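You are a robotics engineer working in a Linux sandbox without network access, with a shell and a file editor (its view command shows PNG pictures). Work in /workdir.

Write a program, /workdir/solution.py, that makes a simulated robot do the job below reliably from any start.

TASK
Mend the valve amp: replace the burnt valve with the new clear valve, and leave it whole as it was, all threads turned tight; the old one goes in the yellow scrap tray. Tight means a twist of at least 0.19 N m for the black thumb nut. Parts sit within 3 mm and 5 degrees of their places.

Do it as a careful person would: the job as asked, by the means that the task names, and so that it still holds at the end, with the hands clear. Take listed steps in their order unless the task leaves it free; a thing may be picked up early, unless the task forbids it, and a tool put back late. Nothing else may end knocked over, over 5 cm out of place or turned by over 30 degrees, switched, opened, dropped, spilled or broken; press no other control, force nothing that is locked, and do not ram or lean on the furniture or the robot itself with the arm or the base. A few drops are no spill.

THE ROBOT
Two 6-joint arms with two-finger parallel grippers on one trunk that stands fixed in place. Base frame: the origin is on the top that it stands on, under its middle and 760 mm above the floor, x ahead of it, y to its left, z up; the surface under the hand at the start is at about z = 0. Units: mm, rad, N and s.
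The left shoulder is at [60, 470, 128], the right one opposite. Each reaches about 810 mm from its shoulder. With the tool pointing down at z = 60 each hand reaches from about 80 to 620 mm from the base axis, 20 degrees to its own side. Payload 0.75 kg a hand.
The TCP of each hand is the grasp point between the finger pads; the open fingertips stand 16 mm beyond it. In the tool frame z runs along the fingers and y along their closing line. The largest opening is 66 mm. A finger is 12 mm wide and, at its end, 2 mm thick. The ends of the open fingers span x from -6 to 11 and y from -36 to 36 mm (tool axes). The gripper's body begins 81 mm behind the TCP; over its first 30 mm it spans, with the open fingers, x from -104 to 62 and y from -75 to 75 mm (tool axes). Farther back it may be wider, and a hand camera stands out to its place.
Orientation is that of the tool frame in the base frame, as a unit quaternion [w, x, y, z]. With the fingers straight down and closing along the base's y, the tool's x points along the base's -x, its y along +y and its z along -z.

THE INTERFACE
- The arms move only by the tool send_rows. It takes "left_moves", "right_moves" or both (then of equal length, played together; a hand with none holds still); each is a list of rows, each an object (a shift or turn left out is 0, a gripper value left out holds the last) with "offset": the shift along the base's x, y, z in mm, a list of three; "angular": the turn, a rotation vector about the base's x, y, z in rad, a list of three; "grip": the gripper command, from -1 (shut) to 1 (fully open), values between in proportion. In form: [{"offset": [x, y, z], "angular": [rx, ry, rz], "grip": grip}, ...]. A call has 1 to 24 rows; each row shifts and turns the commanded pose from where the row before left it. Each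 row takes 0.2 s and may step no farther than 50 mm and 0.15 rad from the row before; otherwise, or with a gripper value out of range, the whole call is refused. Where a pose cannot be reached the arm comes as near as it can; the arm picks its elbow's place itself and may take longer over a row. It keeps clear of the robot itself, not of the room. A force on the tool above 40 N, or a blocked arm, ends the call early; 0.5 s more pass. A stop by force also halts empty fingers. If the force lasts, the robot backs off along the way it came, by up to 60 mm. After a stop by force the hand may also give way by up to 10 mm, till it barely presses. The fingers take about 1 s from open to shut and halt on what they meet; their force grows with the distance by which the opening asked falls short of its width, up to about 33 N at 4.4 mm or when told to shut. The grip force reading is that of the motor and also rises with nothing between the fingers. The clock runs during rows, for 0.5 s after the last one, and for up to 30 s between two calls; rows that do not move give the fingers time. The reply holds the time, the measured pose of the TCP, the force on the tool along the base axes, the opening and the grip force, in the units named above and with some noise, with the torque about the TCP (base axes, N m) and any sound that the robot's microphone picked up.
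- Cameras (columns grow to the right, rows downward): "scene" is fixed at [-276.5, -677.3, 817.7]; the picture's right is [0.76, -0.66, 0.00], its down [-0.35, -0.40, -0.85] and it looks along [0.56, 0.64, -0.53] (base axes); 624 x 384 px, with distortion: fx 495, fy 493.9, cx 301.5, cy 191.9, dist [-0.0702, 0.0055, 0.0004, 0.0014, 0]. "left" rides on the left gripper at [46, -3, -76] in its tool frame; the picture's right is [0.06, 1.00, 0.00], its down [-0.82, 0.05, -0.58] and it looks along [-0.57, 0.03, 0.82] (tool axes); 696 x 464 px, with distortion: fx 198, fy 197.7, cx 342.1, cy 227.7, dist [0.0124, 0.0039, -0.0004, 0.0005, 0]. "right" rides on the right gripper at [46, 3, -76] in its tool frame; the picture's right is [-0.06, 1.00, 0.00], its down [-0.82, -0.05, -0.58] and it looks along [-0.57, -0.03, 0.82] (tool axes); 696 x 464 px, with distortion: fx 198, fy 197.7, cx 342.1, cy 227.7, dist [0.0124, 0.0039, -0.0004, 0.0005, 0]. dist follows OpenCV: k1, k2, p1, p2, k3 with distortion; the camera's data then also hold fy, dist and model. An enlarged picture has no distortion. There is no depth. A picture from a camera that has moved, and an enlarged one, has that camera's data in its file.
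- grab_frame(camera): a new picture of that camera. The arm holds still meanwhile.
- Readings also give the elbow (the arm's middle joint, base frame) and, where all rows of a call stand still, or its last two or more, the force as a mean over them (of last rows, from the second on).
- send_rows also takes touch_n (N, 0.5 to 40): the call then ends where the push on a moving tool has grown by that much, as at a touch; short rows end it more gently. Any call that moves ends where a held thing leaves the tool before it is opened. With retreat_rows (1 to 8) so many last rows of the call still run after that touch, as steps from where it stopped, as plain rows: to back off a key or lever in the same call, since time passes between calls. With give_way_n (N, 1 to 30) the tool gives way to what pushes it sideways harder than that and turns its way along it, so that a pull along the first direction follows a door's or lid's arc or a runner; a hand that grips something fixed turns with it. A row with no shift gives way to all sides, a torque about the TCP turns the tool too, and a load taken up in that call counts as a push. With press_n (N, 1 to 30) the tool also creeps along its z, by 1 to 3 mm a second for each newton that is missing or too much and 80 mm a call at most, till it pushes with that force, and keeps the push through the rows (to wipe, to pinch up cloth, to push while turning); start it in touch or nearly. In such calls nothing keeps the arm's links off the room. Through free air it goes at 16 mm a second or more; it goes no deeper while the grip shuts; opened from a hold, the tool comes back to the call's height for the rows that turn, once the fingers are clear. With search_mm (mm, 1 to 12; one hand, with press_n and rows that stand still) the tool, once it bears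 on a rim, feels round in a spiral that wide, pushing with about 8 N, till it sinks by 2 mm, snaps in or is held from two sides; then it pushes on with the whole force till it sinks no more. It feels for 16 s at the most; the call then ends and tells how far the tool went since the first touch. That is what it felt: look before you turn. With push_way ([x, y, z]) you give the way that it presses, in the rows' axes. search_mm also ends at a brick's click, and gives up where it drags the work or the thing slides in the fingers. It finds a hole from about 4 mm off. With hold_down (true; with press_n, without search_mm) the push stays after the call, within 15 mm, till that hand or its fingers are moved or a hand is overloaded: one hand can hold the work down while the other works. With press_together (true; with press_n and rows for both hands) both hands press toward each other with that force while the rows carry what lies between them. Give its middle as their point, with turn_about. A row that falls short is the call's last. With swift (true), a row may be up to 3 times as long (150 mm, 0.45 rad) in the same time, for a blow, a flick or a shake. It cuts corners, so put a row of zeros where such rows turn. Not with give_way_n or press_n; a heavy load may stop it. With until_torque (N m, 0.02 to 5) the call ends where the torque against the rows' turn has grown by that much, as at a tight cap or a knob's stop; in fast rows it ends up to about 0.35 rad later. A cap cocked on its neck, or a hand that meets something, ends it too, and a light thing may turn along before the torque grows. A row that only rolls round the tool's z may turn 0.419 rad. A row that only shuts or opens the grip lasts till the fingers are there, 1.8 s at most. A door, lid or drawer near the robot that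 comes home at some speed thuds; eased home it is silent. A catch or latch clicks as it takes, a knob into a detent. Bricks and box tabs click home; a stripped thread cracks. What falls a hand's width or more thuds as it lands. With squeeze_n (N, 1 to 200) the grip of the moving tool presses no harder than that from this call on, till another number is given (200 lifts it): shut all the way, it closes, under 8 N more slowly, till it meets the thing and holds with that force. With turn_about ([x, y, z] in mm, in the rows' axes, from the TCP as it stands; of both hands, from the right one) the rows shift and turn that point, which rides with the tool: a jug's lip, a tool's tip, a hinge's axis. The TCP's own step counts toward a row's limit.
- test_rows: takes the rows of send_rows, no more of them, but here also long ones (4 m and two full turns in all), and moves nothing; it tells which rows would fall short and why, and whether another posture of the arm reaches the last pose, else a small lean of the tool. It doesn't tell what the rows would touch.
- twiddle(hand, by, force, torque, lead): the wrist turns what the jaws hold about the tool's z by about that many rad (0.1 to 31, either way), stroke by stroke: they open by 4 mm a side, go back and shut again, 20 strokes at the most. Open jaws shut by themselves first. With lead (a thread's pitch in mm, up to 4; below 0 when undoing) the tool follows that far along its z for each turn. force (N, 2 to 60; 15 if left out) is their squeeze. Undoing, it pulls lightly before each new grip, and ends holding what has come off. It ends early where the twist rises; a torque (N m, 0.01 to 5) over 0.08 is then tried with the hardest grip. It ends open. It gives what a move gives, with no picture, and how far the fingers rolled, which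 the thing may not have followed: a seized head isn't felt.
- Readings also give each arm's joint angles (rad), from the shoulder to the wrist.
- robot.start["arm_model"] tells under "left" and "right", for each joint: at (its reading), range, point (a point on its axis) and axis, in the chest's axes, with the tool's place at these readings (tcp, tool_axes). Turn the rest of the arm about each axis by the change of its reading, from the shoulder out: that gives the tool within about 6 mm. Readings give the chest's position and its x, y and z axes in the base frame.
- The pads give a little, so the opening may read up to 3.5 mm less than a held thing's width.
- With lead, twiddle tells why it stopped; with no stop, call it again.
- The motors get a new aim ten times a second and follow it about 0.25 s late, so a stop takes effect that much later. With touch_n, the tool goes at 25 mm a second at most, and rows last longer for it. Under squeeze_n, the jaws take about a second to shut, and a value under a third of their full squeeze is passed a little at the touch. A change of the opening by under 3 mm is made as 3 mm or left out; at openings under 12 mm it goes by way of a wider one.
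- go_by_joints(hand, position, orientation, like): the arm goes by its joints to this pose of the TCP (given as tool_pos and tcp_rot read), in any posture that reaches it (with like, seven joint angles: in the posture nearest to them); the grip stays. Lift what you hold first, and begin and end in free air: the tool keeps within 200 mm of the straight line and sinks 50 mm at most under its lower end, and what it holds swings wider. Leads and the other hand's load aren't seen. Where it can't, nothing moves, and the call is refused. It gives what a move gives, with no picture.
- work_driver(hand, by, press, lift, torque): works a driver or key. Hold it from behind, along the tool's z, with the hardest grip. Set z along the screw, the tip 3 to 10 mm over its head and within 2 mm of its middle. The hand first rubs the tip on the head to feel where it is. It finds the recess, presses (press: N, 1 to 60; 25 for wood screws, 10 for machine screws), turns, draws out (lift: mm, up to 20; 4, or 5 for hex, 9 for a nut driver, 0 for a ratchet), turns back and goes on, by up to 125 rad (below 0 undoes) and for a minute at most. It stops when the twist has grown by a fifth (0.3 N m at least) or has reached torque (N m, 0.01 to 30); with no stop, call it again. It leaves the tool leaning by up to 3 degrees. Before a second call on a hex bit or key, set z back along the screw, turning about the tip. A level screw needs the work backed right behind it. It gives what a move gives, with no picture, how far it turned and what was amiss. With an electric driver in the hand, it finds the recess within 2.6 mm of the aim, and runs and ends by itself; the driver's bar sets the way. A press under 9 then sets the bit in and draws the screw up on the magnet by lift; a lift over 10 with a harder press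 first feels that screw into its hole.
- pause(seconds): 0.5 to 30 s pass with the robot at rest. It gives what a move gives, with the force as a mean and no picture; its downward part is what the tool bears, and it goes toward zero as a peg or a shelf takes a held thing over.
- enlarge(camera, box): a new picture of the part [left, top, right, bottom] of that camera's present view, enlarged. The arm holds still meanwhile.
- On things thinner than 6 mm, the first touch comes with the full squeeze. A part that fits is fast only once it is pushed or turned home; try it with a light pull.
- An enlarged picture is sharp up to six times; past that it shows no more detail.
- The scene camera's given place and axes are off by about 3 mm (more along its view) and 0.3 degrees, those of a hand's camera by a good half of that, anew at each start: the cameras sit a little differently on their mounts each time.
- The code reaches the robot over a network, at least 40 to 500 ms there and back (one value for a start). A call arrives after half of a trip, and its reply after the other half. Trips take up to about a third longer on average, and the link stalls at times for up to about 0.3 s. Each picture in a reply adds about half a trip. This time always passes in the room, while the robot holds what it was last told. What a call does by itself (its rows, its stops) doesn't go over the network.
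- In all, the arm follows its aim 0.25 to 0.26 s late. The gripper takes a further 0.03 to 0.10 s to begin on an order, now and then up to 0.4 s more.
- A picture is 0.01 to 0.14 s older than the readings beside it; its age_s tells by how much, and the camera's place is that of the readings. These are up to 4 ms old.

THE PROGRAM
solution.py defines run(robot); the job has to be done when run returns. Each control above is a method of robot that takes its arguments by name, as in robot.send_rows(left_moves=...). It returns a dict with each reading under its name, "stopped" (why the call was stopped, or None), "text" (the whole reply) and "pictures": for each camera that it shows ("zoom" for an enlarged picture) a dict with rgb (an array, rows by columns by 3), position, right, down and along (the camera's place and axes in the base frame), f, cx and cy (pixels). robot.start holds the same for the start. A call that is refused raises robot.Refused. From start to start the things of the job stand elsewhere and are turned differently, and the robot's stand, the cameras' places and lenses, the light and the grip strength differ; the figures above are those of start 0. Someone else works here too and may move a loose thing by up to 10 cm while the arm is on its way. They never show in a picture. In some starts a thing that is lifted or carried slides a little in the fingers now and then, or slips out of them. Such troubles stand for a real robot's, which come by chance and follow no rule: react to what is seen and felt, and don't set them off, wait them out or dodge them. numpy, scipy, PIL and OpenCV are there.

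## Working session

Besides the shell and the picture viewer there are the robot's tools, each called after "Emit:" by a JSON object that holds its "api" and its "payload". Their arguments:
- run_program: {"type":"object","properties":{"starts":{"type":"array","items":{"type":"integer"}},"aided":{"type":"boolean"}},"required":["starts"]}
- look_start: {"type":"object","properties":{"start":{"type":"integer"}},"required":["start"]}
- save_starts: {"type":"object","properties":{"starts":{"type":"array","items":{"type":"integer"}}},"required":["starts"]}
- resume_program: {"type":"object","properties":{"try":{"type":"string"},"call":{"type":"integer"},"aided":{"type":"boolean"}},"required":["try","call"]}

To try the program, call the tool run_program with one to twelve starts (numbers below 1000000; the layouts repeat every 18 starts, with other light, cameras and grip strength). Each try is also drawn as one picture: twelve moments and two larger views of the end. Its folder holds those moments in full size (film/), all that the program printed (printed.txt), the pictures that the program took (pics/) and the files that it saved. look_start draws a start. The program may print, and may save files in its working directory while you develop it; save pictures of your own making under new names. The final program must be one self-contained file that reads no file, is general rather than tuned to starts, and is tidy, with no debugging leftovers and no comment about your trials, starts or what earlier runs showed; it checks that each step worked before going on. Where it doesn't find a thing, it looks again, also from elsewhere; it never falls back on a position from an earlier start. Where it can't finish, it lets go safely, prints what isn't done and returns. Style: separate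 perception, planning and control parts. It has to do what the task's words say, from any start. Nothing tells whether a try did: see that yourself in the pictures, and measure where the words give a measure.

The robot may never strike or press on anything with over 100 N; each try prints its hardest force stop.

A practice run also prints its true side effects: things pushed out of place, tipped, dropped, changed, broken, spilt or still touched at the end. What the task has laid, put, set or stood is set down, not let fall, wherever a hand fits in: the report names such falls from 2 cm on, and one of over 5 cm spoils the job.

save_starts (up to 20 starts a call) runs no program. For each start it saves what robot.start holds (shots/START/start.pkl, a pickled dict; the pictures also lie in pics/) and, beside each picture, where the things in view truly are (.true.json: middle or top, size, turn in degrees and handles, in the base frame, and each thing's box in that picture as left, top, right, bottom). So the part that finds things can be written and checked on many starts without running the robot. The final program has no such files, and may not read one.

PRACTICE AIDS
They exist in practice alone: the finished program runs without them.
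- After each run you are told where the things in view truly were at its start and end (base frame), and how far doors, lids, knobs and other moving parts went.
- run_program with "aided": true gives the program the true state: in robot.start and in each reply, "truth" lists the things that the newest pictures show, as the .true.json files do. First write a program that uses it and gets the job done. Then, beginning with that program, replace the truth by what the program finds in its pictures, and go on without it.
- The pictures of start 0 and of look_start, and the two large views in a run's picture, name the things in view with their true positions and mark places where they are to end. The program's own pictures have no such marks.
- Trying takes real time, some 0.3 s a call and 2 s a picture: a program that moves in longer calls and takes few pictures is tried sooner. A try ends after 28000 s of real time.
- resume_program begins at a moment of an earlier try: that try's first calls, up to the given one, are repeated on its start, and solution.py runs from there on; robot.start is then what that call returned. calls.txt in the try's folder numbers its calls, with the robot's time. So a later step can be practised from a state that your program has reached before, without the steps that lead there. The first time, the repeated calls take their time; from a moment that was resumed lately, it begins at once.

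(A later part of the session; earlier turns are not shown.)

```bash
cd /workdir && cat src/p4_planning.py
```

```text
# ======================================================================================
# Planning
# ======================================================================================

FINGER_REACH = 15.7


class Hold:
    """How a kind of part is held: the TCP's height on it, its width there, the opening before, the squeeze.

    The part reaches from depth under its own origin to top over it.
    """

    def __init__(self, height, width, opening, squeeze, depth, top, yaws):
        self.height, self.width, self.opening, self.squeeze = height, width, opening, squeeze
        self.depth, self.yaws = depth, np.radians(yaws)
        self.hover = top + FINGER_REACH - height + 25


NUT_HOLD = Hold(19.0, 2 * NUT_RADIUS - 1, 40, 22, 0.0, NUT_HEIGHT, range(0, 360, 15))
GUARD_HOLD = Hold(5.0, 2 * GUARD_HALF[0], 66, 28, GUARD_DEPTH, 0.0, (-90, 90))
VALVE_HOLD = Hold(52.0, 2 * GLASS_RADIUS - 1, 46, 200, PIN_LENGTH, VALVE_HEIGHT, range(0, 360, 15))
HOLDS = {"nut": NUT_HOLD, "guard": GUARD_HOLD, "valve": VALVE_HOLD}


def hand_distance(points, opening):
    """How far each point (tool frame) lies from the fingers, their crossbar, the camera and the bracket opposite."""
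    x, y, z = points[:, 0], abs(points[:, 1]), points[:, 2]
    back = FINGER_REACH - z
    finger = np.max([-back, opening / 2 - y, 0.9 * (y - opening / 2 - np.minimum(3 + 0.45 * back, 25)),
                     0.95 * (abs(x) - np.minimum(7 + 0.33 * back, 29))], axis=0)
    crossbar = np.max([z + 78, abs(x) - 36, y - 76], axis=0)
    camera = np.max([z + 60, abs(x - 50) - 20, y - 14], axis=0)
    bracket = np.max([z + 85, abs(x + 70) - 39, y - 28], axis=0)
    return np.min([finger, crossbar, camera, bracket], axis=0)


def room_for(poses, points, hold):
    """The least distance between these points and the hand at these poses, when it is open for a hold."""
    return min(hand_distance(apply(inverse(pose), points), hold.opening).min() for pose in poses)


def fingertips_at(height, yaw, lean):
    """A tool pose with the fingertips just past the z axis, and their lower corners at this height."""
    tips = 3.5 * np.sin(lean) * heading_way(yaw) + (height + 6 * abs(np.sin(lean))) * UP
    return pointing_down(tips, yaw, lean) @ shift(z=-FINGER_REACH)


class Planner:
    """Chooses grasps, parking places and ways that the arm can reach and that keep the hand clear."""

    ROOM = 12.0

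    def __init__(self, bench):
        self.bench, self.chain = bench, bench.chain

    def bearing(self, point):
        """The heading from the shoulder to a point."""
        x, y = point[:2] - self.chain.shoulder[:2]
        return np.arctan2(y, x)

    def wrist_turn(self, pose):
        return abs(wrap(yaw_of(pose) - self.bearing(pose[:3, 3])))

    def joints(self, pose):
        """The joint readings for a pose that the arm reaches with some height to spare, or None."""
        joints = self.bench.joints_for(pose, self.chain.zero)
        if joints is None:
            return None
        joints[5] = wrap(joints[5])
        spare = self.bench.joints_for(raised(pose, 12), joints)
        return joints if self.chain.allows(joints) and self.chain.allows(spare) else None

    def workable(self, pose):
        """Whether the arm gets well over a pose, with its wrist bent enough to make fine moves."""
        joints = self.joints(raised(pose, 30))
        return joints is not None and joints[4] > 0.55

    def within_reach(self, pose):
        """The pose, leaning outward as little as it takes for the arm to reach it."""
        axis = np.cross(heading_way(self.bearing(pose[:3, 3])), UP)
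        for lean in np.radians(range(0, 51, 3)):
            leaning = moved(pose, np.r_[0, 0, 0, axis * lean])
            if self.joints(leaning) is not None:
                return leaning
        raise Trouble("a place is out of the arm's reach")

    def obstacles(self, *ignored):
        layout = self.bench.layout(self.bench.state)
        return np.vstack([apply(layout[body][0], solid.skin) for body in self.bench.parts
                          if body not in ignored and body.parent is not self.bench.hand
                          for solid in body.solids if solid.planes is not None])

    def fence(self):
        """Points a little beyond the board's far side, where other things may stand."""
        board = self.bench.pose(self.bench.board)
        side = np.sign(board[:2, 0] @ (board[:2, 3] - self.chain.shoulder[:2]))
        return apply(board, [(side * (MAT_HALF[0] + 50), y, z) for y in range(-300, 301, 15) for z in (60, 110, 160)])

    def grips(self, body):
        """Sets of hand poses on a part, the preferred one first. A fallen new valve is best taken aslant."""
        hold, leans = HOLDS[body.kind], [np.radians(each) for each in ([0], [-18, 18], [-35, 35])]
        if body.kind == "nut" and self.bench.lies(body):
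            return [[inverse(lying(NUT_HEIGHT)) @ fingertips_at(3, yaw * DEG, lean)
                     for yaw in (-90, 90) for lean in pair] for pair in leans]
        if body.kind == "nut":
            return [[fingertips_at(hold.height - FINGER_REACH, yaw, lean) for yaw in hold.yaws for lean in pair]
                    for pair in leans]
        if self.bench.lies(body):
            return [[pointing_down((6, 0, height), 0, -slant * DEG) for slant in slants for height in (40, 52)]
                    for slants in [(50,)] * (body is self.bench.spare) + [(90, 70, 110)]]
        return [[pointing_down((0, 0, hold.height), yaw) for yaw in hold.yaws]]

    def best(self, choices, obstacles, body):
        """Of (choice, hand poses) pairs, the choice that is reachable and roomy, with little wrist turn.

        Also gives the room that is left round the hand, when it is open for this part.
        """
        points, rated = np.vstack([obstacles, self.fence()]), []
        for choice, poses in choices:
            room = min(self.ROOM, room_for(poses, points, HOLDS[body.kind]))
            rated.append((room - max(map(self.wrist_turn, poses)), (choice, poses, room)))
        for choice, poses, room in by_score(rated):
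            if all(map(self.workable, poses)):
                return choice, room
        return None, -np.inf

    def grip(self, body, *goals):
        """The hand's pose on a part for taking it, from above, from where it lies to these poses; or None."""
        places = [raised(place, height) for place in (self.bench.pose(body), *goals)
                  for height in np.arange(0, max(110 - place[2, 3] - HOLDS[body.kind].height, 0) + 1, 20)]
        obstacles, options = self.obstacles(body), []
        for grips in self.grips(body):
            options.append(self.best([(grip, [place @ grip for place in places]) for grip in grips], obstacles, body))
            if options[-1][1] > 2.5:
                break
        grip, room = max(options, key=lambda option: option[1])
        return grip if room > 0 else None

    def aside(self, body, way):
        """The pose of the open hand round a part, shifted along its closing line to the roomier side."""
        return max((self.within_reach(self.bench.pose(self.bench.hand) @ shift(y=side * way)) for side in (-1, 1)),
                   key=lambda pose: room_for([pose], self.obstacles(body), HOLDS[body.kind]))

    def carrying(self, body, support, seat):
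        """The hand's pose that puts the held part at this pose on a support."""
        return self.bench.pose(support) @ seat @ self.bench.pose(self.bench.hand, body)

    def turned(self, body, support, seat, obstacles, *later):
        """A seat for the held part, turned about the vertical as suits the present grip and any later ones best.

        Also gives the room that it leaves the hand.
        """
        middle, base = apply(seat, self.bench.middle(body, body)), self.bench.pose(support)
        grips, yaws = [self.bench.pose(self.bench.hand, body), *later], HOLDS[body.kind].yaws
        seats = [upright(middle, yaw) @ shift(*-middle) @ seat for yaw in yaws - yaws[0]]
        return self.best([(each, [base @ each @ grip for grip in grips]) for each in seats], obstacles, body)

    def seat(self, body, support, seat):
        seat, room = self.turned(body, support, seat, self.obstacles(body))
        if room < 0:
            raise Trouble(f"the hand can't get the {body.name} to its place")
        return seat

    def parking(self, body):
        """A free seat on the mat for the held part: the guard's next to the amp, others far from it."""
        bench, hold = self.bench, HOLDS[body.kind]
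        board, amp = bench.pose(bench.board), bench.pose(bench.amp, bench.board)[:3, 3]
        shoulder, obstacles = apply(inverse(board), self.chain.shoulder), self.obstacles(body)
        others, skin = cKDTree(obstacles[:, :2]), np.vstack([solid.skin for solid in body.solids])
        rows = np.arange(25 - MAT_HALF[1], MAT_HALF[1] - 24.9, 5)
        if body is bench.guard:
            seats = [upright((0, y, hold.depth), np.pi / 2) for y in rows]
            seats.sort(key=lambda seat: norm(seat[:3, 3] - amp))
        else:
            rest = shift(z=VALVE_RADIUS) @ lying(VALVE_HEIGHT) if bench.lies(body) else shift(z=hold.depth)
            seats = [shift(x, y) @ rest for x in np.arange(-60, 61, 5) for y in rows[::-3]]
            seats.sort(key=lambda seat: 0.1 * norm(seat[:3, 3] - shoulder) - abs(seat[1, 3] - amp[1]))
        later = self.grips(body)[0][:1] if bench.lies(body) else []
        for least in (self.ROOM, self.ROOM / 2, 0):
            for seat in seats:
                free = others.query(apply(board @ seat, skin)[:, :2])[0].min()
                if norm(seat[:2, 3] - shoulder[:2]) > 180 and free > least + 3:
                    seat, room = self.turned(body, bench.board, seat, obstacles, *later)
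                    if room >= least and self.wrist_turn(self.carrying(body, bench.board, seat)) < 1.3:
                        return seat
        raise Trouble(f"there is no free place for the {body.name}")

    def laying(self, valve, place):
        """The hand's poses that stand a held valve's foot beyond a place and then let the valve swing down on it."""
        length = norm(apply(self.bench.pose(valve, self.bench.hand), (0, 0, -PIN_LENGTH)))
        points, rated = self.obstacles(valve, self.bench.tray), []
        for lean in np.radians([20, 30, 40, 50]):
            for turn in np.radians(range(-60, 61, 15)):
                yaw = self.bearing(place) + turn
                foot = place + 36 * heading_way(yaw)
                poses = [pointing_down(foot + length * (np.cos(t) * UP - np.sin(t) * heading_way(yaw))
                                       + 2 * np.sin(t) * UP, yaw, lean) for t in np.linspace(lean, 72 * DEG, 12)]
                rated.append((min(room_for(poses, points, VALVE_HOLD), self.ROOM) / 2 - abs(turn) - 3 * lean, poses))
        for poses in by_score(rated):
            if all(self.joints(pose) is not None for pose in (raised(poses[0], 50), poses[-1])):
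                return poses
        raise Trouble("the place for the valve is out of the arm's reach")

    def transit_height(self):
        hold = HOLDS[self.bench.held.kind] if self.bench.held else None
        return MAT_HEIGHT + STUD_HEIGHT + 25 + (hold.height + hold.depth if hold else FINGER_REACH)

    def over(self, pose):
        return raised(pose, max(self.transit_height() - pose[2, 3], 0))

    def way(self, *corners):
        """Poses along straight lines through the corners; those between may lean to stay within reach."""
        poses = []
        for start, end in zip(corners, corners[1:]):
            step = gap(start, end)
            count = int(np.ceil(max(norm(step[:3]) / 32, norm(step[3:]) / 0.12, 0.01)))
            poses += [self.within_reach(moved(start, step * k / count)) for k in range(1, count + 1)]
        return poses

    def view(self, point, height, along=None, ahead=0.0):
        """A pose at this height from which the camera sees the point clear of the fingers, or None.

        The picture's width runs along the y axis of the pose along, if one is given. The line of sight
        runs the given angle ahead of the tool's axis.
        """
        yaw = self.bearing(point)
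        if along is not None:
            yaw += wrap(yaw_of(along) - yaw, np.pi)
        for lean in np.radians(range(0, 51, 5)):
            pose = pointing_down((0, 0, 0), yaw, lean)
            eye = apply(pose, self.bench.camera.seat[:3, 3])
            sight = np.tan(lean + ahead) * heading_way(yaw) - UP
            pose[:3, 3] = point - sight * (height + eye[2] - point[2]) - eye
            if self.joints(pose) is not None:
                return pose
        return None

    def views(self, points, *manner):
        return (view for view in (self.view(point, *manner) for point in points) if view is not None)

    def overviews(self, mat):
        """Views of a whole mat from high above."""
        return self.views([apply(mat, (0, y, 0)) for y in (0, 70, -70)], 330, mat, 9 * DEG)

    def sweep(self):
        """Views of the room before the arm."""
        x, y, _ = self.chain.shoulder
        return self.views([np.array([x + 220, y * share, 0]) for share in (0.5, 0, 1)], 330, np.eye(4), 9 * DEG)

    def search_views(self, body):
        """Views that cover the board and its surroundings, beginning where a part was last seen."""
        board = self.bench.pose(self.bench.board)
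        grid = [(x, y, 0) for x in (-150, -50, 50) for y in (-270, -135, 0, 135, 270)]
        first = np.clip(apply(inverse(board), body.last_seen), grid[0], grid[-1])
        grid.sort(key=lambda point: norm(point - first))
        return self.views(apply(board, [first, *grid]), 290, board, 6 * DEG)
```

```bash
cd /workdir && cat src/p6_job.py
```

```text
class Worker:
    """The skills of the arm that does the job: looking, searching, carrying, picking, placing and inserting."""

    NUDGES = [(0, 0), (0, 0), (0.4, 1.1), (-1.1, 0.4), (-0.4, -1.1), (1.1, -0.4),
              (-1.7, 1.7), (-1.7, -1.7), (1.7, -1.7), (1.7, 1.7)]

    def __init__(self, robot, side):
        self.arm = Arm(robot, side)
        self.bench = self.arm.bench
        self.planner = Planner(self.bench)

    def check_hold(self):
        body = self.bench.held
        if body and self.arm.opening < HOLDS[body.kind].width - 8:
            self.bench.lose(body)
            raise Trouble(f"the {body.name} has left the fingers")

    def look(self, closely_at=None):
        """Updates the bench from a new picture, and from an enlarged one of the given part if that is small."""
        self.check_hold()
        fit = self.bench.update(self.arm.picture())
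        count, share = fit.agreement(self.bench.amp)
        if count > 50 and share < 0.3:
            raise Trouble("the amp is not where it should be")
        if closely_at not in (None, self.bench.guard):
            middle = apply(self.bench.pose(closely_at), closely_at.solids[0].points.mean(0))
            fit = self.bench.update(self.arm.close_up(middle))
        return fit

    def expect(self, body, fit, share=0.55):
        """Gives a part up for lost unless the fit shows it, or else a second and close look."""
        if not fit.shows(body, share) and not self.look(body).shows(body, share):
            self.bench.lose(body)
            raise Trouble(f"the {body.name} is not where it should be")

    def spot(self, body):
        """Looks for a lost part in the present view, closely at each likely place."""
        bench, picture = self.bench, self.look().picture
        if body is bench.tray:
            return bench.find_tray(picture)
        zoom = SIGNS[body.kind].zoom
        return bench.recall(body, self.arm.close_up(bench.middle(body), zoom)) or any(
            bench.recognise(body, patch, self.arm.close_up((bench.pose(bench.board) @ patch)[:3, 3], zoom))
            for patch in bench.patches(body, picture))

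    def search(self, body):
        """Looks for a part, if it is lost, from one view after another. True once its place is known."""
        if body.located or self.spot(body):
            return True
        for view in self.planner.search_views(body):
            self.travel(view)
            if self.spot(body):
                return True
        return False

    def locate(self, body):
        if not self.search(body):
            raise Trouble(f"the {body.name} is nowhere to be seen")

    def go(self, *corners):
        self.arm.follow(self.planner.way(self.arm.pose, *corners))
        self.check_hold()

    def travel(self, goal):
        """Goes up, across and down to the goal."""
        arm, planner = self.arm, self.planner
        end = planner.over(goal)
        wrist = planner.joints(planner.within_reach(end))[5]
        if abs(wrist - arm.joints[5]) > 1:
            self.go(planner.over(arm.pose))
            arm.roll_to(wrist, step=0.2 if self.bench.held is self.bench.guard else 0.41)
        self.go(planner.over(arm.pose), end, goal)

    def retreat(self):
        """Lets go of all but a carried part, and rises into free air from whatever state a trouble has left."""
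        arm = self.arm
        with suppress(Trouble):
            self.check_hold()
        if arm.shut and not self.bench.held:
            arm.grip(arm.opening + 16)
        arm.rise(max(self.planner.transit_height() - arm.pose[2, 3], 0))
        arm.sync()
        self.check_hold()

    def reach(self, body, *goals):
        """Brings the open fingers round a part that is to go to these poses."""
        arm, hold = self.arm, HOLDS[body.kind]
        self.locate(body)
        grip = self.planner.grip(body, *goals)
        if grip is None:
            self.bench.lose(body)
            raise Trouble(f"the hand can't get at the {body.name}")
        self.travel(raised(self.bench.pose(body) @ grip, hold.hover))
        arm.grip(hold.opening)
        self.bench.loosen(body, spread(0.3, 0))
        self.expect(body, self.look(body))
        arm.glide(raised(self.bench.pose(body) @ grip, hold.hover - 17), 8)
        arm.glide(self.bench.pose(body) @ grip, 6)
        self.expect(body, self.look(), 0.35)
        arm.settle(self.bench.pose(body) @ grip, 0.7)

    def clasp(self, body, squeeze):
        self.arm.grip(0, squeeze_n=squeeze)
        if abs(self.arm.opening - HOLDS[body.kind].width) > 4.5:
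            self.bench.lose(body)
            raise Trouble(f"the fingers did not shut on the {body.name}")

    def pick(self, body, *goals):
        self.reach(body, *goals)
        self.clasp(body, HOLDS[body.kind].squeeze)
        self.bench.take(body)

    def lift(self, height):
        """Draws the held part straight up out of its place, and sees that it came along."""
        arm, body, start = self.arm, self.bench.held, self.arm.pose
        arm.glide(raised(start, height), 3, free=False)
        arm.glide(raised(arm.pose, 20), 10)
        if not self.look().shows(body, 0.4):
            arm.glide(start, 5, free=False)
            self.bench.lose(body)
            raise Trouble(f"the {body.name} did not come along")

    def topple(self, nut):
        """Tips over a nut that stands on its rim."""
        self.reach(nut)
        self.arm.glide(self.planner.aside(nut, NUT_HOLD.opening / 2 + 6), 3, free=False)
        self.bench.lose(nut)
        self.go(self.planner.over(self.arm.pose))

    def obtain(self, body, height, *goals):
        """Picks a part up from wherever it is, unless the hand has it already."""
        self.locate(body)
        if body is not self.bench.held:
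            if body.kind == "nut" and self.bench.lies(body):
                self.topple(body)
            self.pick(body, *goals)
            self.lift(height)

    def straighten(self, body, most):
        """Sets the held part down in a roomy place and takes it anew, if it is more aslant in the hand than this."""
        if tilt_of(self.bench.pose(body, self.bench.hand)) > most:
            self.park()
            self.obtain(body, 10)

    def release(self, support, seat, doubt):
        """Lets go of the held part, which now has this pose on a support, and looks at it from above."""
        arm, body = self.arm, self.bench.held
        hold = HOLDS[body.kind]
        arm.relax()
        arm.grip(hold.opening)
        self.bench.put(body, support, seat, doubt)
        arm.glide(raised(arm.pose, hold.hover), 8)
        self.expect(body, self.look(body))

    def set_down(self, seat):
        """Sets the held part down at this seat on the board."""
        arm, bench, body = self.arm, self.bench, self.bench.held
        self.travel(self.planner.carrying(body, bench.board, raised(seat, 35)))
        self.look()
        arm.glide(self.planner.carrying(body, bench.board, raised(seat, 6)), 8)
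        arm.glide(self.planner.carrying(body, bench.board, raised(seat, -2)), 2, free=False)
        self.check_hold()
        rest = bench.pose(body, bench.board)
        if rest[2, 3] > seat[2, 3] + 5:
            raise Trouble(f"the {body.name} did not get down")
        self.release(bench.board, frame(seat[:3, :3], (*rest[:2, 3], seat[2, 3])),
                     spread(3, 3, 4) if bench.lies(body) else spread(1.5, 0.1, 0.1, 1.5 * (body is bench.guard)))

    def park(self):
        self.set_down(self.planner.parking(self.bench.held))

    def put_aside(self, body, height):
        self.obtain(body, height)
        self.park()

    def hover_to_lay(self, place):
        self.travel(raised(self.planner.laying(self.bench.held, place)[0], 50))
        return self.look().picture

    def lay(self, place):
        """Lays the valve that the hand holds upright over a place down flat on it, and backs away."""
        arm, valve = self.arm, self.bench.held
        poses = self.planner.laying(valve, place)
        arm.glide(raised(poses[0], 8), 10)
        arm.grip(0, squeeze_n=8)
        self.check_hold()
        arm.follow([raised(poses[0], 4), raised(poses[0], 1)] + [raised(pose, -2) for pose in poses], free=False)
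        arm.grip(VALVE_HOLD.opening)
        self.bench.put(valve, None, frame(None, place), spread(0, 0))
        self.bench.lose(valve)
        self.go(arm.pose @ shift(z=-50), raised(poses[0], 70))

    def insert(self, seat, depth, proof=lambda: True):
        """Slides the held part down to a seat on the amp, which it enters this far above it.

        It tries again a little to the side as long as the part isn't seen there, or fails the proof.
        """
        arm, bench, body = self.arm, self.bench, self.bench.held

        def aim(height, nudge=(0, 0)):
            return self.planner.carrying(body, bench.amp, shift(*nudge, height) @ seat)

        self.travel(aim(depth + 25))
        self.look(body)
        for nudge in self.NUDGES:
            arm.glide(aim(depth + 6, nudge), 6)
            self.look(body)
            tip = apply(bench.pose(body, bench.hand), (0, 0, -HOLDS[body.kind].depth))
            arm.settle(aim(depth, nudge), 0.35, tip, above=4)
            arm.sink(bench.offset(body, seat)[1] - depth + 5)
            if depth > 5 and bench.offset(body, seat)[1] < depth - 2:
                arm.glide(aim(-2), 1.5, free=False)
            self.look()
            beside, height, turn = bench.offset(body, seat)
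            if beside < 3 and height < depth / 2 and turn < 3 * DEG and proof():
                return
            arm.glide(raised(arm.pose, depth + 12 - height), 3, free=False)
        raise Trouble(f"the {body.name} does not go into its place")

    def let_go(self):
        """Sets down what the hand holds, on a free place if it can, else right below; then takes the hand away."""
        arm, bench = self.arm, self.bench
        with suppress(Trouble):
            self.retreat()
            if bench.held and bench.held.kind == "valve" and not bench.lies(bench.held):
                place = apply(bench.pose(bench.board), self.planner.parking(bench.held)[:3, 3] * (1, 1, 0))
                self.hover_to_lay(place)
                self.lay(place)
            elif bench.held:
                self.park()
        with suppress(Trouble):
            if bench.held:
                arm.rise(-arm.pose[2, 3], touch_n=5)
                bench.lose(bench.held)
            self.retreat()


# ======================================================================================
# The job
# ======================================================================================

class Job(Worker):
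    """The steps of the repair. Each one checks its own result, and can be taken up again after a trouble."""

    ATTEMPTS = 5
    TIGHT = 0.19
    LEAD = THREAD_PITCH / (2 * np.pi)

    def __init__(self, robot):
        pictures = [Picture(robot.start["pictures"][camera]) for camera in ("scene", "left", "right")]
        self.mats = by_score([mat for picture in pictures for mat in find_mats(picture, picture.pose)])
        super().__init__(robot, "right" if self.mats and self.mats[0][1, 3] < 0 else "left")
        self.burnt, self.socket, self.strays = None, None, []

    def steps(self):
        return [("find the amp and the tray", self.prepare),
                ("take off the first thumb nut", lambda: self.remove_nut(0)),
                ("take off the second thumb nut", lambda: self.remove_nut(1)),
                ("take off the guard", lambda: self.put_aside(self.bench.guard, 20)),
                ("tell which valve is burnt", self.inspect),
                ("pull the burnt valve", self.pull_valve),
                ("lay the burnt valve in the scrap tray", self.scrap),
                ("plug in the new valve", self.fit_valve),
                ("put the guard back", self.fit_guard),
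                ("screw the first thumb nut tight", lambda: self.fit_nut(0)),
                ("screw the second thumb nut tight", lambda: self.fit_nut(1)),
                ("take the hand away", self.withdraw)]

    def attempt(self, step):
        """Does a step; after a trouble it backs off, takes a new look at the board and tries again."""
        for count in range(self.ATTEMPTS):
            try:
                if count:
                    self.retreat()
                    self.survey()
                step()
                return True
            except Trouble as trouble:
                print(f"Trouble: {trouble}.")
        return False

    def survey(self):
        """Makes sure where the board and the amp are, from as many views as it takes."""
        arm, bench, planner = self.arm, self.bench, self.planner
        if not bench.held:
            arm.grip(66)
        mats = [bench.pose(bench.board)] if bench.amp.located else self.mats[:2]
        views = [view for mat in mats for view in planner.overviews(mat)] + list(planner.sweep())
        for view in views:
            self.travel(view)
            picture = arm.picture()
            if bench.discover(picture):
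                return
            for closer in [view for mat in bench.mats(picture)[:1] for view in planner.overviews(mat)][:1]:
                self.travel(closer)
                if bench.discover(arm.picture()):
                    return
        raise Trouble("the amp is not to be seen")

    def prepare(self):
        if not self.bench.amp.located:
            self.arm.sync()
            self.survey()
        self.locate(self.bench.tray)

    def nut_seat(self, index, height=0.0):
        return shift(*STUDS[index], GUARD_HEIGHT + height)

    def nut_height(self, index):
        return np.clip(self.bench.offset(self.bench.nuts[index], self.nut_seat(index))[1], 0, THREAD_LENGTH)

    def on_stud(self, index):
        nut = self.bench.nuts[index]
        self.locate(nut)
        return self.bench.sits(nut, self.nut_seat(index), THREAD_LENGTH + 4)

    def regrip(self, nut, wrist, squeeze):
        """Opens, rolls the wrist to this angle, and shuts on the nut again, in line with its stud."""
        arm, bench = self.arm, self.bench
        arm.grip(NUT_HOLD.opening + 10)
        arm.roll_to(wrist)
        self.expect(nut, self.look(), 0.45)
        arm.settle(bench.pose(nut) @ pointing_down((0, 0, NUT_HOLD.height), yaw_of(bench.pose(bench.hand, nut))), 0.9)
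        arm.relax()
        self.clasp(nut, squeeze)

    def turn_nut(self, index, angle, step=0.41, **options):
        """Turns the gripped nut, positive to tighten, and follows it along the thread. Gives the angle turned."""
        arm, before = self.arm, self.arm.joints[5]
        whole = arm.roll(angle, step, **options)
        turned = before - arm.joints[5]
        height = np.clip(self.nut_height(index) - turned * self.LEAD, 0, THREAD_LENGTH)
        self.bench.put(self.bench.nuts[index], self.bench.amp, self.nut_seat(index, height), spread(0.1, 0.3))
        if not whole:
            raise Trouble("a thumb nut does not turn freely")
        return turned

    def comes_off(self, nut):
        """Pulls lightly at the gripped nut, and takes it along if it follows."""
        arm, bench, start = self.arm, self.bench, self.arm.pose
        bench.take(nut)
        arm.glide(raised(start, 6), 2, free=False)
        if arm.pose[2, 3] > start[2, 3] + 3:
            self.lift(10)
            return True
        bench.put(nut, *bench.taken_from, spread(0.1, 0.3))
        arm.bear(start, 0)
        return False

    def unscrew(self, index):
        """Turns a nut off its stud, till it comes along with the hand."""
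        arm, nut = self.arm, self.bench.nuts[index]
        self.reach(nut)
        left = (THREAD_LENGTH - self.nut_height(index)) / self.LEAD
        if left < 2 * np.pi:
            self.clasp(nut, NUT_HOLD.squeeze)
            if self.comes_off(nut):
                return
        for stroke in range(14):
            self.regrip(nut, -arm.WRIST_RANGE, NUT_HOLD.squeeze if stroke else 200)
            if not stroke:
                left += self.turn_nut(index, -0.5, 0.05)
            left += self.turn_nut(index, arm.joints[5] - arm.WRIST_RANGE)
            if left < 0 and self.comes_off(nut):
                return
        raise Trouble("a thumb nut does not come off")

    def remove_nut(self, index):
        """Takes a nut off and parks it. One that falls out of sight or reach is left till the amp is open."""
        nut = self.bench.nuts[index]
        found = self.search(nut)
        if found and self.on_stud(index):
            self.unscrew(index)
        if nut is self.bench.held or found and self.planner.grip(nut) is not None:
            self.put_aside(nut, 10)
        else:
            self.strays.append(nut)

    def gather_nuts(self):
        while self.strays:
            self.put_aside(self.strays[-1], 10)
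            self.strays.pop()

    def inspect(self):
        """Tells the burnt valve by its dull top."""
        arm, bench = self.arm, self.bench
        amp = bench.pose(bench.amp)
        tops = [apply(amp, (GUARD_AT[0] + x, 0, SOCKET_HEIGHT + VALVE_HEIGHT)) for x in (0, -30, 20)]
        for view in self.planner.views(tops, tops[0][2] + 70, amp, 18 * DEG):
            self.travel(view)
            self.look()
            gloss = [bench.gloss(arm.close_up(apply(bench.pose(valve), 45 * UP), 4), valve) for valve in bench.valves]
            if min(gloss) < 0.6 * max(gloss):
                index = int(np.argmin(gloss))
                self.burnt, self.socket = bench.valves[index], shift(*SOCKETS[index], SOCKET_HEIGHT)
                self.burnt.name = "burnt valve"
                return
        raise Trouble("neither valve looks burnt")

    def pull_valve(self):
        arm, bench, valve = self.arm, self.bench, self.burnt
        self.locate(valve)
        if not bench.sits(valve, self.socket, PIN_LENGTH):
            return
        self.pick(valve)
        line, free = arm.pose, CONTACT_LENGTH - bench.offset(valve, self.socket)[1]
        for force in range(8, 65, 4):
            pulled = arm.bear(line, -force)
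            self.check_hold()
            if arm.pose[2, 3] > line[2, 3] + max(free, 0) + 2:
                bench.loosen(valve, spread(3, 3, 5))
                arm.glide(raised(line, max(arm.pose[2, 3] - line[2, 3], PIN_LENGTH) + 4), 3, free=False)
                return self.lift(5)
            if not pulled:
                break
        arm.relax()
        bench.lose(valve)
        raise Trouble("the burnt valve does not come out")

    def scrap(self):
        bench, planner, valve, tray = self.bench, self.planner, self.burnt, self.bench.tray
        self.locate(valve)
        if bench.in_tray(valve):
            return
        self.obtain(valve, 15)
        for view in planner.views([bench.pose(tray)[:3, 3]], 200):
            self.travel(view)
        bench.lose(tray)
        self.locate(tray)
        if bench.lies(valve):
            flat = bench.pose(tray, bench.board) @ shift(z=TRAY_FLOOR + VALVE_RADIUS) @ lying(VALVE_HEIGHT)
            self.set_down(planner.seat(valve, bench.board, flat))
            return
        if bench.tray_floor(self.hover_to_lay(apply(bench.pose(tray), TRAY_FLOOR * UP)))[0] < 0.7:
            bench.lose(tray)
            raise Trouble("the tray is not where it should be")
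        self.lay(apply(bench.pose(tray), TRAY_FLOOR * UP))
        if bench.tray_floor(self.look().picture)[1] < 0.05:
            raise Trouble("the burnt valve does not show in the tray")

    def stand_up(self, valve):
        """Stands a fallen valve in its block again, so that it can be taken from above."""
        bench = self.bench
        self.obtain(valve, 10)
        self.straighten(valve, 60 * DEG)
        seat = self.planner.seat(valve, bench.amp, bench.pose(bench.board, bench.amp) @ shift(*BLOCK_AT, BLOCK_HEIGHT))
        self.insert(seat, PIN_LENGTH)
        self.release(bench.board, bench.pose(valve, bench.board), spread(1.0, 1.0, 2.0))

    def press_home(self):
        """Pushes the held valve into the socket, harder and harder till it snaps. True if it went in."""
        arm, bench, valve = self.arm, self.bench, self.bench.held
        seat = self.socket @ upright((0, 0, 0), yaw_of(bench.pose(valve, bench.amp)))
        line, start = self.planner.carrying(valve, bench.amp, seat), arm.pose[2, 3]
        for force in range(12, 65, 4):
            if not arm.bear(line, force) or arm.push > 33:
                break
            if arm.heard("snap"):
                arm.bear(line, force - 4)
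                break
        arm.bear(line, 0)
        return arm.pose[2, 3] < start - CONTACT_LENGTH / 2

    def fit_valve(self):
        bench, valve = self.bench, self.bench.spare
        self.locate(valve)
        if tilt_of(bench.pose(valve, bench.hand if valve is bench.held else None)) > 30 * DEG:
            self.stand_up(valve)
        if bench.sits(valve, self.socket, CONTACT_LENGTH + 1):
            self.pick(valve)
            self.press_home()
        else:
            self.obtain(valve, 15, bench.pose(bench.amp) @ self.socket)
            self.insert(raised(self.socket, CONTACT_LENGTH), PIN_LENGTH - CONTACT_LENGTH, self.press_home)
        self.look()
        self.release(bench.amp, bench.pose(valve, bench.amp), spread(0.5, 1.0, 1.0))
        beside, height, turn = bench.offset(valve, self.socket)
        if beside > 2 or height > 2 or turn > 4 * DEG:
            raise Trouble("the new valve is not home")

    def fit_guard(self):
        bench, guard = self.bench, self.bench.guard
        seat = shift(*GUARD_AT, GUARD_HEIGHT)
        self.gather_nuts()
        self.obtain(guard, 15 if guard.parent is bench.amp else 5)
        seat = self.planner.seat(guard, bench.amp, seat)
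        self.insert(seat, STUD_HEIGHT - GUARD_HEIGHT + GUARD_PLATE)
        self.release(bench.amp, bench.pose(guard, bench.amp), spread(1.0, 1.0, 0.5, 0.5))
        beside, height, turn = bench.offset(guard, seat)
        if beside > 2.5 or height > 2 or turn > 2 * DEG:
            raise Trouble("the guard does not lie on its posts")
        bench.put(guard, bench.amp, seat, spread(0.7, 0.05, 0.05, 0.4))

    def fit_nut(self, index):
        arm, bench, nut = self.arm, self.bench, self.bench.nuts[index]
        if self.on_stud(index):
            self.reach(nut)
            left = self.nut_height(index) / self.LEAD - 4.0
        else:
            seat = self.nut_seat(index, THREAD_LENGTH)
            self.obtain(nut, 5)
            self.straighten(nut, 8 * DEG)
            self.insert(self.planner.seat(nut, bench.amp, seat), STUD_HEIGHT - seat[2, 3])
            arm.relax()
            bench.put(nut, bench.amp, seat, spread(0.3, 0.3))
            left = THREAD_LENGTH / self.LEAD - 1.0
        while left > 0.2:
            self.regrip(nut, arm.WRIST_RANGE, NUT_HOLD.squeeze)
            left -= self.turn_nut(index, min(left, arm.joints[5] + arm.WRIST_RANGE), until_torque=0.3)
        self.tighten(index)
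        arm.grip(NUT_HOLD.opening)
        arm.glide(raised(arm.pose, NUT_HOLD.hover), 8)
        bench.loosen(nut, spread(0, 1))
        self.expect(nut, self.look(nut))
        if self.nut_height(index) > 1.5:
            raise Trouble("a thumb nut is stuck above the guard")

    def tighten(self, index):
        """Turns a nut on in small steps till its twist, beyond the wrist's own friction, is well over tight."""
        arm, twists = self.arm, []
        for _ in range(4):
            self.regrip(self.bench.nuts[index], 2.0, 200)
            while arm.joints[5] > -2.0:
                friction = min(np.median(twists[:6]), 0.2) if twists else 0.2
                recent = np.array(twists[-4:] or [0.0]) - friction
                if recent[-1] > 1.75 * self.TIGHT or recent.min() > 1.25 * self.TIGHT:
                    return
                self.turn_nut(index, 0.07 if recent[-1] > 0.08 else 0.15)
                twists.append(arm.twist)
        raise Trouble("a thumb nut does not get tight")

    def withdraw(self):
        self.go(raised(self.arm.pose, max(330 - self.arm.pose[2, 3], 0)))


def run(robot):
    job = Job(robot)
    steps = job.steps()
    for number, (_, step) in enumerate(steps):
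        if not job.attempt(step):
            job.let_go()
            print("Not done: " + "; ".join(name for name, _ in steps[number:]) + ".")
            return
    print("The amp is mended.")
```

```bash
cd /workdir && cat src/p5_control.py
```

```text
# ======================================================================================
# Control
# ======================================================================================

class Friction:
    """Learns how far each joint comes to rest off its order: its sag, plus its play in the way that it last went."""

    PLAY = np.array([4.5, 11.0, 9.0, 2.5, 2.5, 3.0]) * 1e-3
    SCATTER = np.array([2.0, 3.0, 3.0, 1.5, 1.5, 1.5]) * 1e-3
    CHANGE = np.array([0.005, 0.04, 0.03, 0.005, 0.02, 0.005])

    def __init__(self):
        self.state = np.column_stack([np.zeros(6), self.PLAY])
        self.cov = np.array([np.diag([0.015, 0.3 * play]) ** 2 for play in self.PLAY])

    def lag(self, way):
        return self.state[:, 0] + way * self.state[:, 1]

    def learn(self, lag, way, distance):
        for joint, (state, cov) in enumerate(zip(self.state, self.cov)):
            cov += np.diag([7e-4 + self.CHANGE[joint] * distance, self.PLAY[joint] * (0.02 + 0.2 * distance)]) ** 2
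            if way[joint]:
                row = np.array([1, way[joint]])
                gain = cov @ row / (row @ cov @ row + self.SCATTER[joint] ** 2)
                state += gain * (lag[joint] - row @ state)
                cov -= np.outer(gain, row @ cov)


class Arm:
    """Moves one hand to true poses, by way of the bench's estimate of the reading errors.

    The big joints stick and slip, so the last millimetres are made sideways by the wrist alone,
    and up and down by the shoulder alone.
    """

    SHOULDER, WRIST = [1], [3, 4, 5]
    STIFFNESS = np.array([120, 250, 260, np.inf, np.inf, np.inf])
    WRIST_RANGE = 2.85
    CONTACT = 18.0
    CAMERA_SHIFT = shift(-2.8)

    def __init__(self, robot, side):
        self.robot, self.side, self.chain = robot, side, Chain(robot.start, side)
        self.command = self.read_pose(robot.start)
        mount = inverse(self.command) @ Picture(robot.start["pictures"][side]).pose
        self.bench = Bench(self.chain, self.CAMERA_SHIFT @ mount)
        self.friction, self.trim, self.shut = Friction(), np.zeros(6), False
        self.take(robot.start)

    def read_pose(self, reply):
        return quaternion_frame(reply[self.side + "_tcp_rot"], reply[self.side + "_tool_pos"])

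    def take(self, reply):
        rough = np.array(reply[self.side + "_joint angles"])[self.chain.live]
        joints = self.chain.solve(self.read_pose(reply), rough)
        self.reply, self.opening = reply, reply[self.side + "_opening"]
        self.bench.follow(rough if joints is None else joints, self.opening)

    @property
    def joints(self):
        return self.bench.joints

    @property
    def pose(self):
        return self.bench.pose(self.bench.hand)

    @property
    def twist(self):
        """The torque against a roll that tightens, friction included."""
        return -self.command[:3, 2] @ self.reply[self.side + "_torque"]

    @property
    def push(self):
        return self.reply[self.side + "_wrist_force"][2]

    def heard(self, sound):
        return sound in str(self.reply.get("heard", ""))

    def call(self, control, **arguments):
        try:
            return getattr(self.robot, control)(**arguments)
        except self.robot.Refused as refusal:
            raise Trouble(f"the robot refused a call ({refusal})") from refusal

    def sync(self):
        """Orders the present pose outright, so that the order is known exactly. Needs free air."""
        pose, posture = self.chain.forward(self.joints)[0], list(self.reply[self.side + "_joint angles"])
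        self.take(self.call("go_by_joints", hand=self.side, position=pose[:3, 3].tolist(),
                            orientation=quaternion_of(pose).tolist(), like=posture))
        self.command = pose

    def lag(self):
        orders = self.chain.solve(self.command, self.joints)
        return None if orders is None else orders - self.joints

    def rows_to(self, orders, least=1):
        rows, last = [], self.command
        for joints in orders:
            pose = self.chain.forward(joints)[0]
            step, last = gap(last, pose), pose
            count = int(np.ceil(max(norm(step[:3]) / 48, norm(step[3:]) / 0.145, least)))
            rows += [{"offset": (step[:3] / count).tolist(), "angular": (step[3:] / count).tolist()}] * count
        return rows

    def send(self, rows, **options):
        """Plays the rows; True if they ran to their end."""
        for first in range(0, len(rows), 24):
            batch = rows[first:first + 24]
            self.take(self.call("send_rows", **{self.side + "_moves": batch}, **options))
            if self.reply["stopped"]:
                self.command = self.read_pose(self.reply)
                return False
            for row in batch:
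                self.command = moved(self.command, np.r_[row.get("offset", (0, 0, 0)), row.get("angular", (0, 0, 0))])
        return True

    def drive(self, path, free=True):
        """Goes through these joint readings. A free move must meet nothing; its miss teaches the joints' friction."""
        before, anchor, way, orders = self.joints, self.joints, np.zeros(6), []
        for joints in path:
            if not self.chain.allows(joints):
                raise Trouble("a pose is out of the arm's reach")
            going = abs(joints - anchor) > 8e-4
            way, anchor = np.where(going, np.sign(joints - anchor), way), np.where(going, joints, anchor)
            orders.append(joints + self.friction.lag(way))
        self.trim = np.zeros(6)
        arrived = self.send(self.rows_to(orders, 2 / len(orders)))
        if free and (not arrived or self.push > self.CONTACT):
            raise Trouble("the hand has met something on its way")
        if free and self.lag() is not None:
            self.friction.learn(self.lag(), way, norm((self.joints - before)[:3]))

    def joints_for(self, pose, near=None):
        joints = self.bench.joints_for(pose, self.joints if near is None else near)
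        if joints is None:
            raise Trouble("a pose is out of the arm's reach")
        return joints

    def follow(self, poses, free=True):
        path = [self.joints]
        for pose in poses:
            path.append(self.joints_for(pose, path[-1]))
        self.drive(path[1:], free)

    def glide(self, goal, step, free=True):
        """Goes straight to the goal, by this many mm a row."""
        start = self.pose
        way = gap(start, goal)
        count = int(np.ceil(max(norm(way[:3]) / step, norm(way[3:]) / 0.1, 1)))
        self.follow([moved(start, way * k / count) for k in range(1, count + 1)], free)

    def fine_steps(self, goal, tip):
        """The turns of shoulder and of wrist that bring a tool point to its place, and how far each moves it."""
        pose, twists = self.chain.forward(self.joints)
        twists[:3] += np.cross(twists[3:].T, apply(pose, tip)).T
        task, used = twists[[0, 1, 2, 5]] * np.c_[[1, 1, 1, 60]], self.SHOULDER + self.WRIST
        step = np.zeros(6)
        step[used] = np.linalg.solve(task[:, used], task @ (self.joints_for(goal) - self.joints))
        shoulder = step * np.isin(range(6), self.SHOULDER)
        return shoulder, norm(task @ shoulder), step - shoulder, norm(task @ (step - shoulder))

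    def settle(self, goal, tolerance, tip=(0, 0, 0), above=0.0):
        """Brings a tool point to its place at the goal, or so far above it that the shoulder alone takes it there."""
        shoulder, _, _, _ = self.fine_steps(goal, tip)
        lift = self.fine_steps(raised(goal, above), tip)[0] - shoulder
        for _ in range(3):
            shoulder, _, wrist, _ = self.fine_steps(goal, tip)
            rest = self.joints_for(goal) - self.joints - shoulder - wrist
            if norm(rest[[0, 2]]) < 0.009:
                break
            self.drive([self.joints + shoulder + wrist + rest + lift])
        for _ in range(5):
            shoulder, _, wrist, beside = self.fine_steps(goal, tip)
            high = abs(self.pose[2, 3] - goal[2, 3] - above) > 1 + above / 5
            if beside < tolerance and not high:
                break
            self.drive([self.joints + wrist + high * (shoulder + lift)])

    def sink(self, depth):
        """Lowers the hand slowly by the shoulder alone."""
        shoulder = self.fine_steps(raised(self.pose, -depth), (0, 0, 0))[0]
        shares = np.linspace(0, 1, 2 + int(depth / 1.5))[1:]
        self.drive([self.joints + shoulder * share for share in shares], free=False)

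    def bear(self, line, force):
        """Pushes down with this force (pulls up with a negative one) while keeping to the line of a pose."""
        joints = self.joints_for(raised(line, self.pose[2, 3] - line[2, 3]))
        self.trim = (self.trim + 0.8 * (joints - self.joints)) if force else np.zeros(6)
        give = self.chain.torques(joints, -force * UP) / self.STIFFNESS
        return self.send(self.rows_to([joints + self.friction.lag(0) + self.trim + give], 2))

    def relax(self):
        """Takes all push off the hand where it is."""
        return self.bear(self.pose, 0)

    def rise(self, height, **options):
        """Shifts straight up, or down, by plain rows, which need no exact knowledge of the order."""
        count = int(np.ceil(abs(height) / 10))
        return self.send([{"offset": [0.0, 0.0, float(height / count)]}] * count, **options) if count else True

    def roll(self, angle, step=0.41, **options):
        """Rolls about the tool's axis, positive to tighten."""
        count = int(np.ceil(abs(angle) / step))
        return self.send([{"angular": (self.command[:3, 2] * angle / count).tolist()}] * count, **options)

    def roll_to(self, wrist, **options):
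        return abs(self.joints[5] - wrist) < 0.02 or self.roll(self.joints[5] - wrist, **options)

    def grip(self, opening, **options):
        self.shut = opening == 0
        return self.send([{"grip": float(np.clip(opening / 33 - 1, -1, 1))}], **options)

    def picture(self):
        self.whole = Picture(self.call("grab_frame", camera=self.side)["pictures"][self.side])
        return self.whole

    def close_up(self, point, zoom=3.0):
        """An enlarged picture round a point of the view, of which a whole picture has just been taken."""
        half = self.whole.size / zoom / 2
        pixel = self.whole.project(apply(inverse(self.bench.pose(self.bench.camera)), point))
        centre = np.clip(pixel, half, self.whole.size - half)
        box = [int(v) for v in (*(centre - half), *(centre + half))]
        picture = Picture(self.call("enlarge", camera=self.side, box=box)["pictures"]["zoom"])
        picture.lens = frame(self.whole.pose[:3, :3].T @ picture.pose[:3, :3])
        return picture
```

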